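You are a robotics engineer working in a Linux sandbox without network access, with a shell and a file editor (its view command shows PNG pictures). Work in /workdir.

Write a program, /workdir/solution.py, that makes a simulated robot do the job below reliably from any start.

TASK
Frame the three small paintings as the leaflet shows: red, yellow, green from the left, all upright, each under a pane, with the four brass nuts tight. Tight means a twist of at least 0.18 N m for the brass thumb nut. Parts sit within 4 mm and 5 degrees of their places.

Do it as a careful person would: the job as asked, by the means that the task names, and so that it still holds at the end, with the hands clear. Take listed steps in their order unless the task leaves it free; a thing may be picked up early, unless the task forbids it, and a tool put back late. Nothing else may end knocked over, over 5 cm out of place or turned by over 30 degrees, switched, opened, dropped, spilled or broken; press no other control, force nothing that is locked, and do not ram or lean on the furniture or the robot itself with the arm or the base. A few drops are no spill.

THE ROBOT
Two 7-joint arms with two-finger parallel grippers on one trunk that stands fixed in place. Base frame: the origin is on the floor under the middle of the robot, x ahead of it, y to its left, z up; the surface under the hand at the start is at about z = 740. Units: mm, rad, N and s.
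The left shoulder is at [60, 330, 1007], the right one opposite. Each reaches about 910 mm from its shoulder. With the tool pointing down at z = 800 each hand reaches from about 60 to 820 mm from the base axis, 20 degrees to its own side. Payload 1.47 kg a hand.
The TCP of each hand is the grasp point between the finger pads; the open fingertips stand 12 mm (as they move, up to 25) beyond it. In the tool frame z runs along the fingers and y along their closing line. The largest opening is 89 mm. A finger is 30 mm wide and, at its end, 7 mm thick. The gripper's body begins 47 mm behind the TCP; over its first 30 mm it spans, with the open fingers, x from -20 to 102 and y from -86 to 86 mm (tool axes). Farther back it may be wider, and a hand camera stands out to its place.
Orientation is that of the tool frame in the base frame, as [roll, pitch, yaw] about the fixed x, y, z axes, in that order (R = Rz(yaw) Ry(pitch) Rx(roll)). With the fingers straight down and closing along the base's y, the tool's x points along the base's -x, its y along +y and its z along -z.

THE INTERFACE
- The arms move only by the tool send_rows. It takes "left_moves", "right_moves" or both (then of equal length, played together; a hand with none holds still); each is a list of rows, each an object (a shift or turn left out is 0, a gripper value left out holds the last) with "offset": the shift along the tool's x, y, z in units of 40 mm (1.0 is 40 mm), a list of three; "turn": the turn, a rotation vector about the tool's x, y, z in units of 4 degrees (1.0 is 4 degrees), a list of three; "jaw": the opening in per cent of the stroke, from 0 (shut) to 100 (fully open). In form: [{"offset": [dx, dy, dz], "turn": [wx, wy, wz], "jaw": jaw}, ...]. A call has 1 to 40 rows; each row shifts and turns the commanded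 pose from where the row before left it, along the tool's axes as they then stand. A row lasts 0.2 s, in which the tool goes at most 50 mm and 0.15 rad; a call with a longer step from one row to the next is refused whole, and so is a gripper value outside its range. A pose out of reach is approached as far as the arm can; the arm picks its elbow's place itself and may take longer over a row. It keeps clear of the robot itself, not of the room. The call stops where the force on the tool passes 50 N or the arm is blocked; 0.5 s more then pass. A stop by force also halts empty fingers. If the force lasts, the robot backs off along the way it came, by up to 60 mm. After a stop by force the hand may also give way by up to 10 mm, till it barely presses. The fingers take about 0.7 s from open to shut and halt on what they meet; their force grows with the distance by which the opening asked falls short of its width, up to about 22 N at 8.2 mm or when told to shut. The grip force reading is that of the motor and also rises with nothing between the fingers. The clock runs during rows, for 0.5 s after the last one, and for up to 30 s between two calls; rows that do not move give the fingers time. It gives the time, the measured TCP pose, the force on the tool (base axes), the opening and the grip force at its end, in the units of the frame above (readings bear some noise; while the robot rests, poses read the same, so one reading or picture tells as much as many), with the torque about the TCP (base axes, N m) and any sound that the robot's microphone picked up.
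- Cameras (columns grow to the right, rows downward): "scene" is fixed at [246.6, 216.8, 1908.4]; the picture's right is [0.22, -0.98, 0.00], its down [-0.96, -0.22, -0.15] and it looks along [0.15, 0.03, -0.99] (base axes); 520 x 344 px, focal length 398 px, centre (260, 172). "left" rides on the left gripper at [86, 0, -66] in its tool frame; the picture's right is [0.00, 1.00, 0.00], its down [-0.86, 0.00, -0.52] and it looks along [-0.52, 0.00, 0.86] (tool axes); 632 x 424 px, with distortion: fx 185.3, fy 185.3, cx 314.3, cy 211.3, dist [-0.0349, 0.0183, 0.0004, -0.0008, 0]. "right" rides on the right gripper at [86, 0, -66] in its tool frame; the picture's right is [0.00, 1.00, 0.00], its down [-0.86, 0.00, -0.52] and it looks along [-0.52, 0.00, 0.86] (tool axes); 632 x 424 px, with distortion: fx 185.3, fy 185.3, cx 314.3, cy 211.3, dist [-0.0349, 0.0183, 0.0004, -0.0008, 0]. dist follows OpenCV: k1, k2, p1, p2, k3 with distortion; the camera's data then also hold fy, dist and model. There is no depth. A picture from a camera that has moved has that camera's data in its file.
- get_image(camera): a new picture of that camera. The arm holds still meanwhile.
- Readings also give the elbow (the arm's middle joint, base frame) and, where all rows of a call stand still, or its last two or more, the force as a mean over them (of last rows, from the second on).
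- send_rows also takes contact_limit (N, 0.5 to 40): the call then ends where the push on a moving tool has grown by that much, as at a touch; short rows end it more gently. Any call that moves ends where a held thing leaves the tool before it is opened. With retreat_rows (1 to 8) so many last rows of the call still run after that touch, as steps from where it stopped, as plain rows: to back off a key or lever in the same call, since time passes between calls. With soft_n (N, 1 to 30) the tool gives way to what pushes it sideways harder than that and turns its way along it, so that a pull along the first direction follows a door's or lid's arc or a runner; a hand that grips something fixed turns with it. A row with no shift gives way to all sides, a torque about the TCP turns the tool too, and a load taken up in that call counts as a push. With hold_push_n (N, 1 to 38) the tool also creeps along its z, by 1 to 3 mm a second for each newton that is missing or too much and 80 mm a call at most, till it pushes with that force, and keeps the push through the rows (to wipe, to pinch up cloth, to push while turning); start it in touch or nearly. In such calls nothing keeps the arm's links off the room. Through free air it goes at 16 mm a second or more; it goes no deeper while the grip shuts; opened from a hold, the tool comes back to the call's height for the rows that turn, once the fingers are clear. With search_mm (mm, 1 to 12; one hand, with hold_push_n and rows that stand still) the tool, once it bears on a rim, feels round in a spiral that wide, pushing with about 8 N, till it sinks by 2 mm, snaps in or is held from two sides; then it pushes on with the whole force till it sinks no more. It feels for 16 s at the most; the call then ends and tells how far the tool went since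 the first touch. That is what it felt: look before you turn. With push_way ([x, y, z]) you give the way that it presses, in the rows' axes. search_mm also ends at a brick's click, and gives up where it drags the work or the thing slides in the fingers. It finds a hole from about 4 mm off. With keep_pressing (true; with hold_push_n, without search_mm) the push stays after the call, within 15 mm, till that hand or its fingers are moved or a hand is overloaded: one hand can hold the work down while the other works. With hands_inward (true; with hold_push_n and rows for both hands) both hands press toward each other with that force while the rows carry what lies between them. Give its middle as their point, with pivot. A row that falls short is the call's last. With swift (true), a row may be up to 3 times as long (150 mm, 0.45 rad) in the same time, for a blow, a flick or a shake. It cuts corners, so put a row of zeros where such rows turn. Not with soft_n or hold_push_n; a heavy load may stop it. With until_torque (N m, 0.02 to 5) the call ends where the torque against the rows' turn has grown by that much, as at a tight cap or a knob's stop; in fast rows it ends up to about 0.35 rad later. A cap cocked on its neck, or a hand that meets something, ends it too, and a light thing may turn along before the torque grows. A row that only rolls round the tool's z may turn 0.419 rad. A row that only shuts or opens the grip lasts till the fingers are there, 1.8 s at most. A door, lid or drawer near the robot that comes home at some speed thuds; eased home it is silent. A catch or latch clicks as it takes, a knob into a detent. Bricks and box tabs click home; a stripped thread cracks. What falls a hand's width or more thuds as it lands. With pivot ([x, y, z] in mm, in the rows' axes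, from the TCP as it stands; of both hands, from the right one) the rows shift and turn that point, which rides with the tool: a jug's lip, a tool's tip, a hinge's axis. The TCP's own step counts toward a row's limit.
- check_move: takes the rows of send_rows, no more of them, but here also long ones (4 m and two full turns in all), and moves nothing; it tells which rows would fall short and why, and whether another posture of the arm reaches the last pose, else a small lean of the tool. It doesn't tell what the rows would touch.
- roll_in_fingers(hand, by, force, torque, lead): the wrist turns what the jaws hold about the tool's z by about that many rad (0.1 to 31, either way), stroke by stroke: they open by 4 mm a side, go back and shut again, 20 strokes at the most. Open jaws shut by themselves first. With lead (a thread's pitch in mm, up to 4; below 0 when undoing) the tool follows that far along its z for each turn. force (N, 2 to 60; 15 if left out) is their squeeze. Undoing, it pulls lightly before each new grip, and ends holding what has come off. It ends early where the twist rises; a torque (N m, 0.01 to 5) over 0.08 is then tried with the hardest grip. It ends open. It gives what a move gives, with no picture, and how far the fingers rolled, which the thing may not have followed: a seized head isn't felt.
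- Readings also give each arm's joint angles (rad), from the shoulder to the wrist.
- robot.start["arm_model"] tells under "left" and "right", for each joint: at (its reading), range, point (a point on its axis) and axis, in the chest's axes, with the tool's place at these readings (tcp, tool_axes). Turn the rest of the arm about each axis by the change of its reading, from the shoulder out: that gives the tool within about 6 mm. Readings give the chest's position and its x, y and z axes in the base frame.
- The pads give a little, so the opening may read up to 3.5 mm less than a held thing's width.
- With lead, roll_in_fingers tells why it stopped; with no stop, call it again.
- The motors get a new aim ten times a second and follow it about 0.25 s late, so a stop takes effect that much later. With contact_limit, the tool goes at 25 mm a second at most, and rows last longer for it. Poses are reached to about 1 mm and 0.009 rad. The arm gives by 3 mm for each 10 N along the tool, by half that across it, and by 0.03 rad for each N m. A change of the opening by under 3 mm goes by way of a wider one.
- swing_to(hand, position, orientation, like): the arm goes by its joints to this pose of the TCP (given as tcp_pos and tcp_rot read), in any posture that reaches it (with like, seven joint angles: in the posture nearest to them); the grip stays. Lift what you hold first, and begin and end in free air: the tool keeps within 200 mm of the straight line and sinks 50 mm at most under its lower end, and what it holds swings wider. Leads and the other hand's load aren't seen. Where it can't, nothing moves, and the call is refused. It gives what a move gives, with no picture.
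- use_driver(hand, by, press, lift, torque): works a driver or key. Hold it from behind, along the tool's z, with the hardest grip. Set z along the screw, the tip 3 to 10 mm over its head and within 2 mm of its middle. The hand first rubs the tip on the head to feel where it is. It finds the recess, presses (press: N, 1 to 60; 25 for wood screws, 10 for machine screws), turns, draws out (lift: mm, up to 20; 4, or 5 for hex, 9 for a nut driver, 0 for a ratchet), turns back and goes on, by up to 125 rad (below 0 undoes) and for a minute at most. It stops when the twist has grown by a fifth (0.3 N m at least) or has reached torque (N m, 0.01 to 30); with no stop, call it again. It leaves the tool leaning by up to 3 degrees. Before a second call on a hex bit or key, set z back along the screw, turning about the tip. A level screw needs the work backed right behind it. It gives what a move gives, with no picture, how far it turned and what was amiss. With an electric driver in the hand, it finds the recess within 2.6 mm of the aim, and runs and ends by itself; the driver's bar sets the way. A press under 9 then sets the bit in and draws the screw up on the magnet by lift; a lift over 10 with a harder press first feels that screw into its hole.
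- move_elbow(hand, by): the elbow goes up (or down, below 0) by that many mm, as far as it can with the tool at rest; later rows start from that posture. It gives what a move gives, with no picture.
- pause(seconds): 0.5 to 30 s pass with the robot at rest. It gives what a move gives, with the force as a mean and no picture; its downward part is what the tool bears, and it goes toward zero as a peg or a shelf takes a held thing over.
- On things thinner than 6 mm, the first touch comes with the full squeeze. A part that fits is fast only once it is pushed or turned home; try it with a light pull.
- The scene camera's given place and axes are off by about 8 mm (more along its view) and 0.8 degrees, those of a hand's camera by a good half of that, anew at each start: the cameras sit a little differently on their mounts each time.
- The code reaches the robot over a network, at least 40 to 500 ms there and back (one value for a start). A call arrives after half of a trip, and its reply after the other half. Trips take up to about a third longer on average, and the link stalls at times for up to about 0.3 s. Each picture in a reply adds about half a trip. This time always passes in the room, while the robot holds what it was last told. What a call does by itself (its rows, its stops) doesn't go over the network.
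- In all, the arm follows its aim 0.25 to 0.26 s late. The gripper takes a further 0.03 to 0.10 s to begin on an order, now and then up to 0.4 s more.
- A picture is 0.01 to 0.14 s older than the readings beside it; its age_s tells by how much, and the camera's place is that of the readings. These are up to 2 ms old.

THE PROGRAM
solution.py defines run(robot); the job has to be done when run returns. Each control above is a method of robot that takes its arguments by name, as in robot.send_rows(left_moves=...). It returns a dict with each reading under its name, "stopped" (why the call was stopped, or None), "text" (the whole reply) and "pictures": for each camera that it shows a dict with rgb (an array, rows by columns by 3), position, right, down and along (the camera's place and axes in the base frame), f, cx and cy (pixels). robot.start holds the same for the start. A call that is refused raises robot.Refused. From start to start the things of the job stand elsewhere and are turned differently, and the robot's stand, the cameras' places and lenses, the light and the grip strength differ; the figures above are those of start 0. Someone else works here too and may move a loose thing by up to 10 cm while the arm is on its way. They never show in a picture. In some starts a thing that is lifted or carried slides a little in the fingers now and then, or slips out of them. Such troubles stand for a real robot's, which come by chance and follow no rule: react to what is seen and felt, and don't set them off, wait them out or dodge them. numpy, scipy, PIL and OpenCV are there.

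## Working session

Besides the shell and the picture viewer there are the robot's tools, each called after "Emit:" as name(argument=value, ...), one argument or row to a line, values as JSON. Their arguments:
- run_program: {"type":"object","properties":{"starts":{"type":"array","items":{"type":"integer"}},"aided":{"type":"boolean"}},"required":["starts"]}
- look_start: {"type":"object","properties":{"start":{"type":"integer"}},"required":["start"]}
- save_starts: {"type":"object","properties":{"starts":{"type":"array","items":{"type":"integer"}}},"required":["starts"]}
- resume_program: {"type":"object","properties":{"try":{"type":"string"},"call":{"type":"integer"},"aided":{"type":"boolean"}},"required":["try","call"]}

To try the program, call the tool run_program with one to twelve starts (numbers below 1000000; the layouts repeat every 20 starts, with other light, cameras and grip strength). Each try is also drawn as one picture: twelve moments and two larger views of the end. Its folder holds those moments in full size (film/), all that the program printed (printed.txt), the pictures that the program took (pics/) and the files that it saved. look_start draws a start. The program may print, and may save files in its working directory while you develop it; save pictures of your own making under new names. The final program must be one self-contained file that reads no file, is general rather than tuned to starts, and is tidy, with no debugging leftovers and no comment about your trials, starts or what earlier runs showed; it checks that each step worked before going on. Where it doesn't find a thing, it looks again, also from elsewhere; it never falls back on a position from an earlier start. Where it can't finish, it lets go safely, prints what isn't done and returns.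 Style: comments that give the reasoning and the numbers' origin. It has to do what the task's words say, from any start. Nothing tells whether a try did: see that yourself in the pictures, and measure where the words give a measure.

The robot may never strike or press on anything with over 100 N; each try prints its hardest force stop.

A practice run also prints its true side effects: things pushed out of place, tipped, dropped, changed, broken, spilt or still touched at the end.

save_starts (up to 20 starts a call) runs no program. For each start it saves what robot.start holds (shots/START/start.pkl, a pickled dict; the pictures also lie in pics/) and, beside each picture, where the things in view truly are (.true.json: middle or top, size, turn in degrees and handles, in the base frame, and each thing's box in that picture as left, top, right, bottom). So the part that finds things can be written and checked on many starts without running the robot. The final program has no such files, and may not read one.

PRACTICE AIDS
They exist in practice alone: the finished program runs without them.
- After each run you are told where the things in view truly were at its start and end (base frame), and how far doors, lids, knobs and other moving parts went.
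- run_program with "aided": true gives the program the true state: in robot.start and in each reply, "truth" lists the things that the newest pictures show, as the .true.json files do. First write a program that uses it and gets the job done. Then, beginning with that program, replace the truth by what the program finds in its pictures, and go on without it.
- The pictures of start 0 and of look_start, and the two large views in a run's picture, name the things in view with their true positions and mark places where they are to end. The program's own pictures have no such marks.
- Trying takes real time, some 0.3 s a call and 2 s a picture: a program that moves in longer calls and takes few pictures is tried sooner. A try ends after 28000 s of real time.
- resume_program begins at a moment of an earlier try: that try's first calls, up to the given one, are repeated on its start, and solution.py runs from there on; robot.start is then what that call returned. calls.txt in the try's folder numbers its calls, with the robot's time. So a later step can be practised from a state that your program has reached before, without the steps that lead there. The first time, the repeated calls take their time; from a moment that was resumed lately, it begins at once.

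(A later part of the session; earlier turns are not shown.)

View /workdir/view/tile0.png

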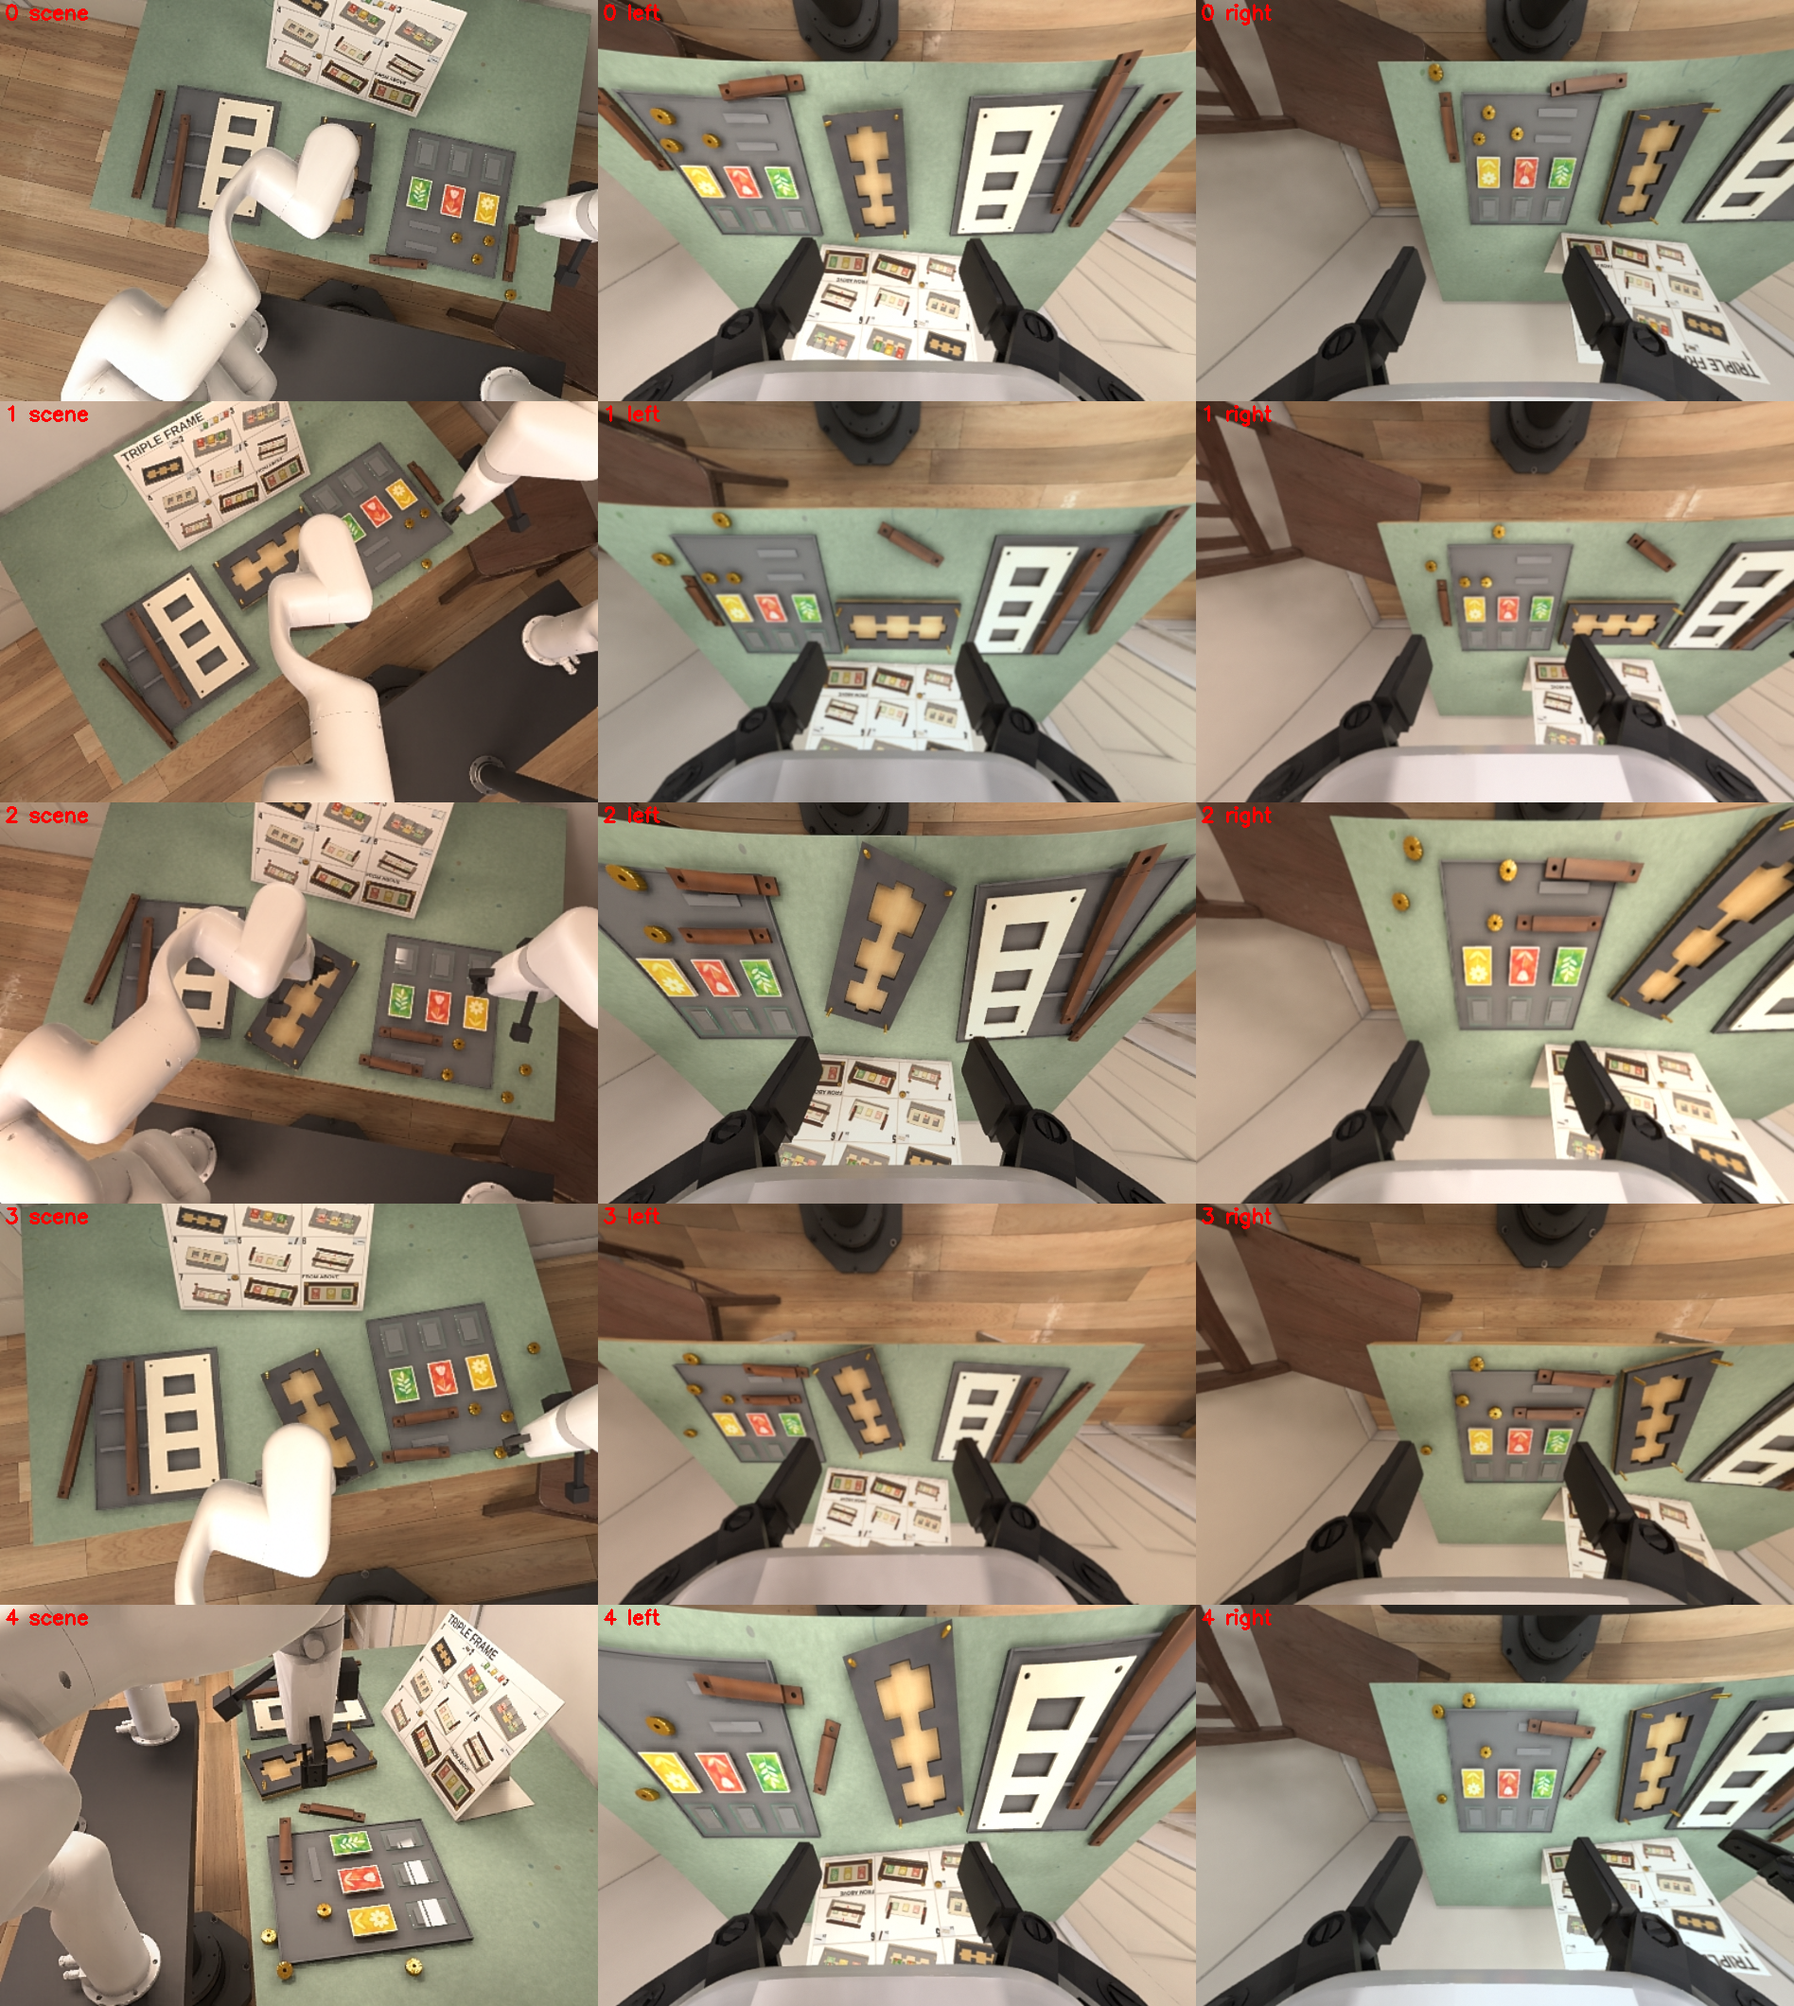

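```bash
cd /workdir; cat > solution.py <<'E'
import numpy as np, pickle
from scipy.spatial.transform import Rotation as Rot

def down(yaw_deg=0, pitch=0):
    return (Rot.from_euler('z',yaw_deg,degrees=True)*Rot.from_euler('y',pitch,degrees=True)*Rot.from_euler('xyz',[np.pi,0,np.pi])).as_matrix()

class Arm:
    def __init__(s,robot,side):
        s.r=robot; s.side=side; s.last=robot.start
    def pose(s):
        return np.array(s.last[s.side+'_tcp_pos']), Rot.from_euler('xyz',s.last[s.side+'_tcp_rot']).as_matrix()
    def go(s,p,R,jaw=None,**kw):
        p0,R0=s.pose(); p=np.array(p,float)
        rv=Rot.from_matrix(R0.T@R).as_rotvec()
        n=int(max(1,np.ceil(np.linalg.norm(p-p0)/40),np.ceil(np.linalg.norm(rv)/0.13)))
        rows=[]; Rc=R0
        for i in range(n):
            row={'offset':list(Rc.T@(p-p0)/n/40),'turn':list(np.degrees(rv/n)/4)}
            if jaw is not None: row['jaw']=jaw
            rows.append(row); Rc=Rc@Rot.from_rotvec(rv/n).as_matrix()
        s.last=s.r.send_rows(**{s.side+'_moves':rows},**kw)
        print(s.side,p,'->',s.last[s.side+'_tcp_pos'],s.last[s.side+'_tcp_rot'],s.last['stopped'],list(s.last['pictures']))
        return s.last

def run(robot):
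    L=Arm(robot,'left'); R=Arm(robot,'right')
    shots={}
    def shot(a,name):
        r=robot.get_image(camera=a.side)
        shots[name]=r
    r=L.go([520,200,980],down(0,-20)); print(r['text'])
    shot(L,'leaf0')
    print(shots['leaf0']['text'])
    L.go([640,200,960],down(0,-20)); shot(L,'leaf1')
    L.go([640,130,900],down(0,-15)); shot(L,'leaf2')
    L.go([640,270,900],down(0,-15)); shot(L,'leaf3')
    L.go([520,169,900],down(0,0)); shot(L,'back0')
    L.go([480,169,830],down(0,0)); shot(L,'back1')
    L.go([400,169,830],down(0,0)); shot(L,'back2')
    L.go([560,169,830],down(0,0)); shot(L,'back3')
    L.go([480,445,850],down(0,0)); shot(L,'mount0')
    L.go([400,620,820],down(0,0)); shot(L,'long0')
    L.go([560,620,820],down(0,0)); shot(L,'long1')
    L.go([400,300,1000],down(0,0))
    R.go([520,-120,850],down(0,0)); shot(R,'paint0')
    R.go([600,-120,810],down(0,0)); shot(R,'pane0')
    R.go([400,-200,810],down(0,0)); shot(R,'nuts0')
    R.go([400,-200,810],down(60,0)); shot(R,'nuts1')
    R.go([330,-20,830],down(0,0)); shot(R,'short0')
    pickle.dump(shots,open('shots.pkl','wb'))
E
```

```text
(no output)
```

Emit:
run_program(
  starts=[0],
  aided=true,
)

```text
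start 0: the program ran to its end; ended at 35 s after 33 calls; force stops 0; side effects: none; picture: runs/003_start0/film.png
truly, at the start (base frame, mm): frame back middle [494.0, 169.0, 765.0], turned -175.0 degrees; red painting middle [490.0, -120.0, 757.0], turned -91.0 degrees; acrylic pane middle [596.0, -34.0, 756.0], turned -91.0 degrees; yellow painting middle [490.0, -207.0, 757.0], turned -91.0 degrees; acrylic pane middle [595.0, -121.0, 756.0], turned -91.0 degrees; green painting middle [491.0, -33.0, 757.0], turned -91.0 degrees; acrylic pane middle [595.0, -208.0, 756.0], turned -91.0 degrees; window mount middle [484.0, 445.0, 756.0], turned 3.0 degrees; short frame rail middle [312.0, -13.0, 753.0], turned 97.0 degrees; long frame rail middle [470.0, 679.0, 747.0], turned 2.0 degrees; short frame rail middle [396.0, -289.0, 747.0], turned 2.0 degrees; long frame rail middle [415.0, 582.0, 760.0], turned 6.0 degrees; brass thumb nut middle [401.0, -145.0, 753.0], turned -78.0 degrees; brass thumb nut middle [411.0, -226.0, 753.0], turned 89.0 degrees; brass thumb nut middle [361.0, -204.0, 753.0], turned -68.0 degrees; brass thumb nut middle [293.0, -302.0, 747.0], turned 44.0 degrees
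truly, at the end (base frame, mm): frame back middle [494.0, 169.0, 765.0], turned -175.0 degrees; red painting middle [490.0, -120.0, 757.0], turned -91.0 degrees; acrylic pane middle [596.0, -34.0, 756.0], turned -91.0 degrees; yellow painting middle [490.0, -207.0, 757.0], turned -91.0 degrees; acrylic pane middle [595.0, -121.0, 756.0], turned -91.0 degrees; green painting middle [491.0, -33.0, 757.0], turned -91.0 degrees; acrylic pane middle [595.0, -208.0, 756.0], turned -91.0 degrees; window mount middle [484.0, 445.0, 756.0], turned 3.0 degrees; short frame rail middle [312.0, -13.0, 753.0], turned 97.0 degrees; long frame rail middle [470.0, 679.0, 747.0], turned 2.0 degrees; short frame rail middle [396.0, -289.0, 747.0], turned 2.0 degrees; long frame rail middle [415.0, 582.0, 760.0], turned 6.0 degrees; brass thumb nut middle [401.0, -145.0, 753.0], turned -78.0 degrees; brass thumb nut middle [411.0, -226.0, 753.0], turned 89.0 degrees; brass thumb nut middle [361.0, -204.0, 753.0], turned -68.0 degrees; brass thumb nut middle [293.0, -302.0, 747.0], turned 44.0 degrees
left [520. 200. 980.] -> [521.2, 200.5, 980.0] [3.138, 0.342, -3.141] None []
clock: 1.4
left_tcp_pos: [521.2, 200.5, 980.0]
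left_tcp_rot: [3.138, 0.342, -3.141]
left_wrist_force: [0.6, -0.8, 0.5]
left_torque: [0.06, 0.03, 0.01]
left_width: 88.7
left_gripper_force: 0.1
left_joint angles: [0.618, -0.197, -0.298, 2.314, -0.255, 0.705, -2.658]
left_elbow: [60.6, 345.9, 1303.4]
right_tcp_pos: [419.4, -196.1, 1085.2]
right_tcp_rot: [-3.142, 0.0, 3.141]
right_wrist_force: [1.1, -0.5, -0.5]
right_torque: [0.03, 0.02, 0.0]
right_width: 88.7
right_gripper_force: 0.0
right_joint angles: [1.415, -0.522, -0.803, 2.012, -0.368, 1.513, -2.436]
right_elbow: [80.8, -447.9, 1280.1]
left joints allow a turn about the tool's z of: [0.349, -5.934]
chest position: [-0.0, -0.1, 1007.0]
chest axes: [[1.0, 0.0001, -0.0001], [-0.0001, 1.0, 0.0001], [0.0001, -0.0001, 1.0]]
taken
left [640. 200. 960.] -> [638.3, 199.3, 958.8] [-3.14, 0.354, 3.141] None []
left [640. 130. 900.] -> [640.3, 128.9, 903.6] [-3.141, 0.267, -3.14] None []
left [640. 270. 900.] -> [640.1, 269.0, 899.4] [-3.138, 0.257, 3.14] None []
left [520. 169. 900.] -> [520.6, 172.6, 899.5] [3.138, 0.002, -3.14] None []
left [480. 169. 830.] -> [480.0, 169.3, 829.5] [-3.136, 0.004, -3.14] None []
left [400. 169. 830.] -> [400.9, 167.1, 829.5] [3.138, 0.0, -3.14] None []
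left [560. 169. 830.] -> [558.3, 167.7, 832.6] [3.138, -0.004, 3.135] None []
left [480. 445. 850.] -> [478.8, 444.1, 847.2] [-3.138, 0.002, -3.138] None []
left [400. 620. 820.] -> [400.8, 620.5, 818.5] [-3.138, 0.002, -3.14] None []
left [560. 620. 820.] -> [560.9, 619.2, 820.4] [3.138, -0.005, 3.14] None []
left [ 400.  300. 1000.] -> [400.1, 301.8, 999.1] [3.142, 0.003, -3.141] None []
right [ 520. -120.  850.] -> [519.7, -120.9, 849.5] [-3.138, -0.002, -3.14] None []
right [ 600. -120.  810.] -> [599.7, -119.6, 810.3] [3.138, -0.002, -3.14] None []
right [ 400. -200.  810.] -> [399.6, -197.7, 809.2] [-3.14, 0.009, 3.142] None []
right [ 400. -200.  810.] -> [399.9, -200.4, 810.3] [3.138, 0.006, -2.099] None []
right [330. -20. 830.] -> [331.0, -20.6, 831.3] [-3.138, -0.001, 3.135] None []
```

```bash
cd /workdir; ls runs/003_start0 runs/003_start0/pics; cat runs/003_start0/calls.txt | head -20; python3 -c "
import pickle,cv2
s=pickle.load(open('runs/003_start0/shots.pkl','rb'))
for k,v in s.items():
    for c,p in v['pictures'].items():
        cv2.imwrite(f'view/{k}.png',cv2.resize(p['rgb'][::-1,::-1,::-1],None,fx=2.5,fy=2.5,interpolation=cv2.INTER_CUBIC))
print(v.keys()); print(v['text']); print(v.get('truth'))
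"
```

```text
runs/003_start0:
calls.txt
film
film.png
pics
printed.txt
shots.pkl
solution.py

runs/003_start0/pics:
000_left.json
000_left.png
000_right.json
000_right.png
000_scene.json
000_scene.png
002_left.json
002_left.png
004_left.json
004_left.png
006_left.json
006_left.png
009_left.json
009_left.png
011_left.json
011_left.png
013_left.json
013_left.png
016_left.json
016_left.png
018_left.json
018_left.png
021_left.json
021_left.png
023_left.json
023_left.png
025_left.json
025_left.png
029_right.json
029_right.png
031_right.json
031_right.png
034_right.json
034_right.png
036_right.json
036_right.png
039_right.json
039_right.png
1 1.4 s send_rows
2 1.5 s get_image
3 3.1 s send_rows
4 3.2 s get_image
5 4.4 s send_rows
6 4.5 s get_image
7 6.7 s send_rows
8 6.8 s get_image
9 8.9 s send_rows
10 9.1 s get_image
11 10.3 s send_rows
12 10.4 s get_image
13 11.8 s send_rows
14 11.8 s get_image
15 14.1 s send_rows
16 14.1 s get_image
17 17.4 s send_rows
18 17.4 s get_image
19 19.1 s send_rows
20 19.1 s get_image
dict_keys(['stopped', 'text', 'taken', 'truth', 'pictures'])
taken
[{'name': 'frame back', 'centre': [494.0, 169.0, 765.0], 'size': [290.0, 144.0, 50.0], 'yaw': -175.0, 'tilt': 0, 'foot_top_z': [740.0, 790.0]}, {'name': 'red painting', 'centre': [490.0, -120.0, 757.0], 'size': [52.0, 76.0, 6.0], 'yaw': -91.0, 'tilt': 0, 'foot_top_z': [754.0, 760.0]}, {'name': 'acrylic pane', 'centre': [596.0, -34.0, 756.0], 'size': [52.0, 76.0, 4.0], 'yaw': -91.0, 'tilt': 0, 'foot_top_z': [754.0, 758.0]}, {'name': 'yellow painting', 'centre': [490.0, -207.0, 757.0], 'size': [52.0, 76.0, 6.0], 'yaw': -91.0, 'tilt': 0, 'foot_top_z': [754.0, 760.0]}, {'name': 'acrylic pane', 'centre': [595.0, -121.0, 756.0], 'size': [52.0, 76.0, 4.0], 'yaw': -91.0, 'tilt': 0, 'foot_top_z': [754.0, 758.0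]}, {'name': 'green painting', 'centre': [491.0, -33.0, 757.0], 'size': [52.0, 76.0, 6.0], 'yaw': -91.0, 'tilt': 0, 'foot_top_z': [754.0, 760.0]}, {'name': 'acrylic pane', 'centre': [595.0, -208.0, 756.0], 'size': [52.0, 76.0, 4.0], 'yaw': -91.0, 'tilt': 0, 'foot_top_z': [754.0, 758.0]}, {'name': 'window mount', 'centre': [484.0, 445.0, 756.0], 'size': [290.0, 144.0, 4.0], 'yaw': 3.0, 'tilt': 0, 'foot_top_z': [754.0, 758.0]}, {'name': 'short frame rail', 'centre': [312.0, -13.0, 753.0], 'size': [144.0, 24.0, 14.0], 'yaw': 97.0, 'tilt': 17, 'foot_top_z': [740.0, 766.0]}, {'name': 'long frame rail', 'centre': [470.0, 679.0, 747.0], 'size': [290.0, 24.0, 14.0], 'yaw': 2.0, 'tilt': 0, 'foot_top_z': [740.0, 754.0]}, {'name': 'short frame rail', 'centre': [396.0, -289.0, 747.0], 'size': [144.0, 24.0, 14.0], 'yaw': 2.0, 'tilt': 0, 'foot_top_z': [740.0, 754.0]}, {'name': 'long frame rail', 'centre': [415.0, 582.0, 760.0], 'size': [290.0, 24.0, 14.0], 'yaw': 6.0, 'tilt': 2, 'foot_top_z': [749.0, 772.0]}, {'name': 'brass thumb nut', 'centre': [401.0, -145.0, 753.0], 'size': [26.0, 25.0, 14.0], 'yaw': -78.0, 'tilt': 0, 'foot_top_z': [746.0, 760.0]}, {'name': 'brass thumb nut', 'centre': [411.0, -226.0, 753.0], 'size': [26.0, 25.0, 14.0], 'yaw': 89.0, 'tilt': 0, 'foot_top_z': [746.0, 760.0]}, {'name': 'brass thumb nut', 'centre': [361.0, -204.0, 753.0], 'size': [26.0, 25.0, 14.0], 'yaw': -68.0, 'tilt': 0, 'foot_top_z': [746.0, 760.0]}, {'name': 'brass thumb nut', 'centre': [293.0, -302.0, 747.0], 'size': [26.0, 25.0, 14.0], 'yaw': 44.0, 'tilt': 0, 'foot_top_z': [740.0, 754.0]}]
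```

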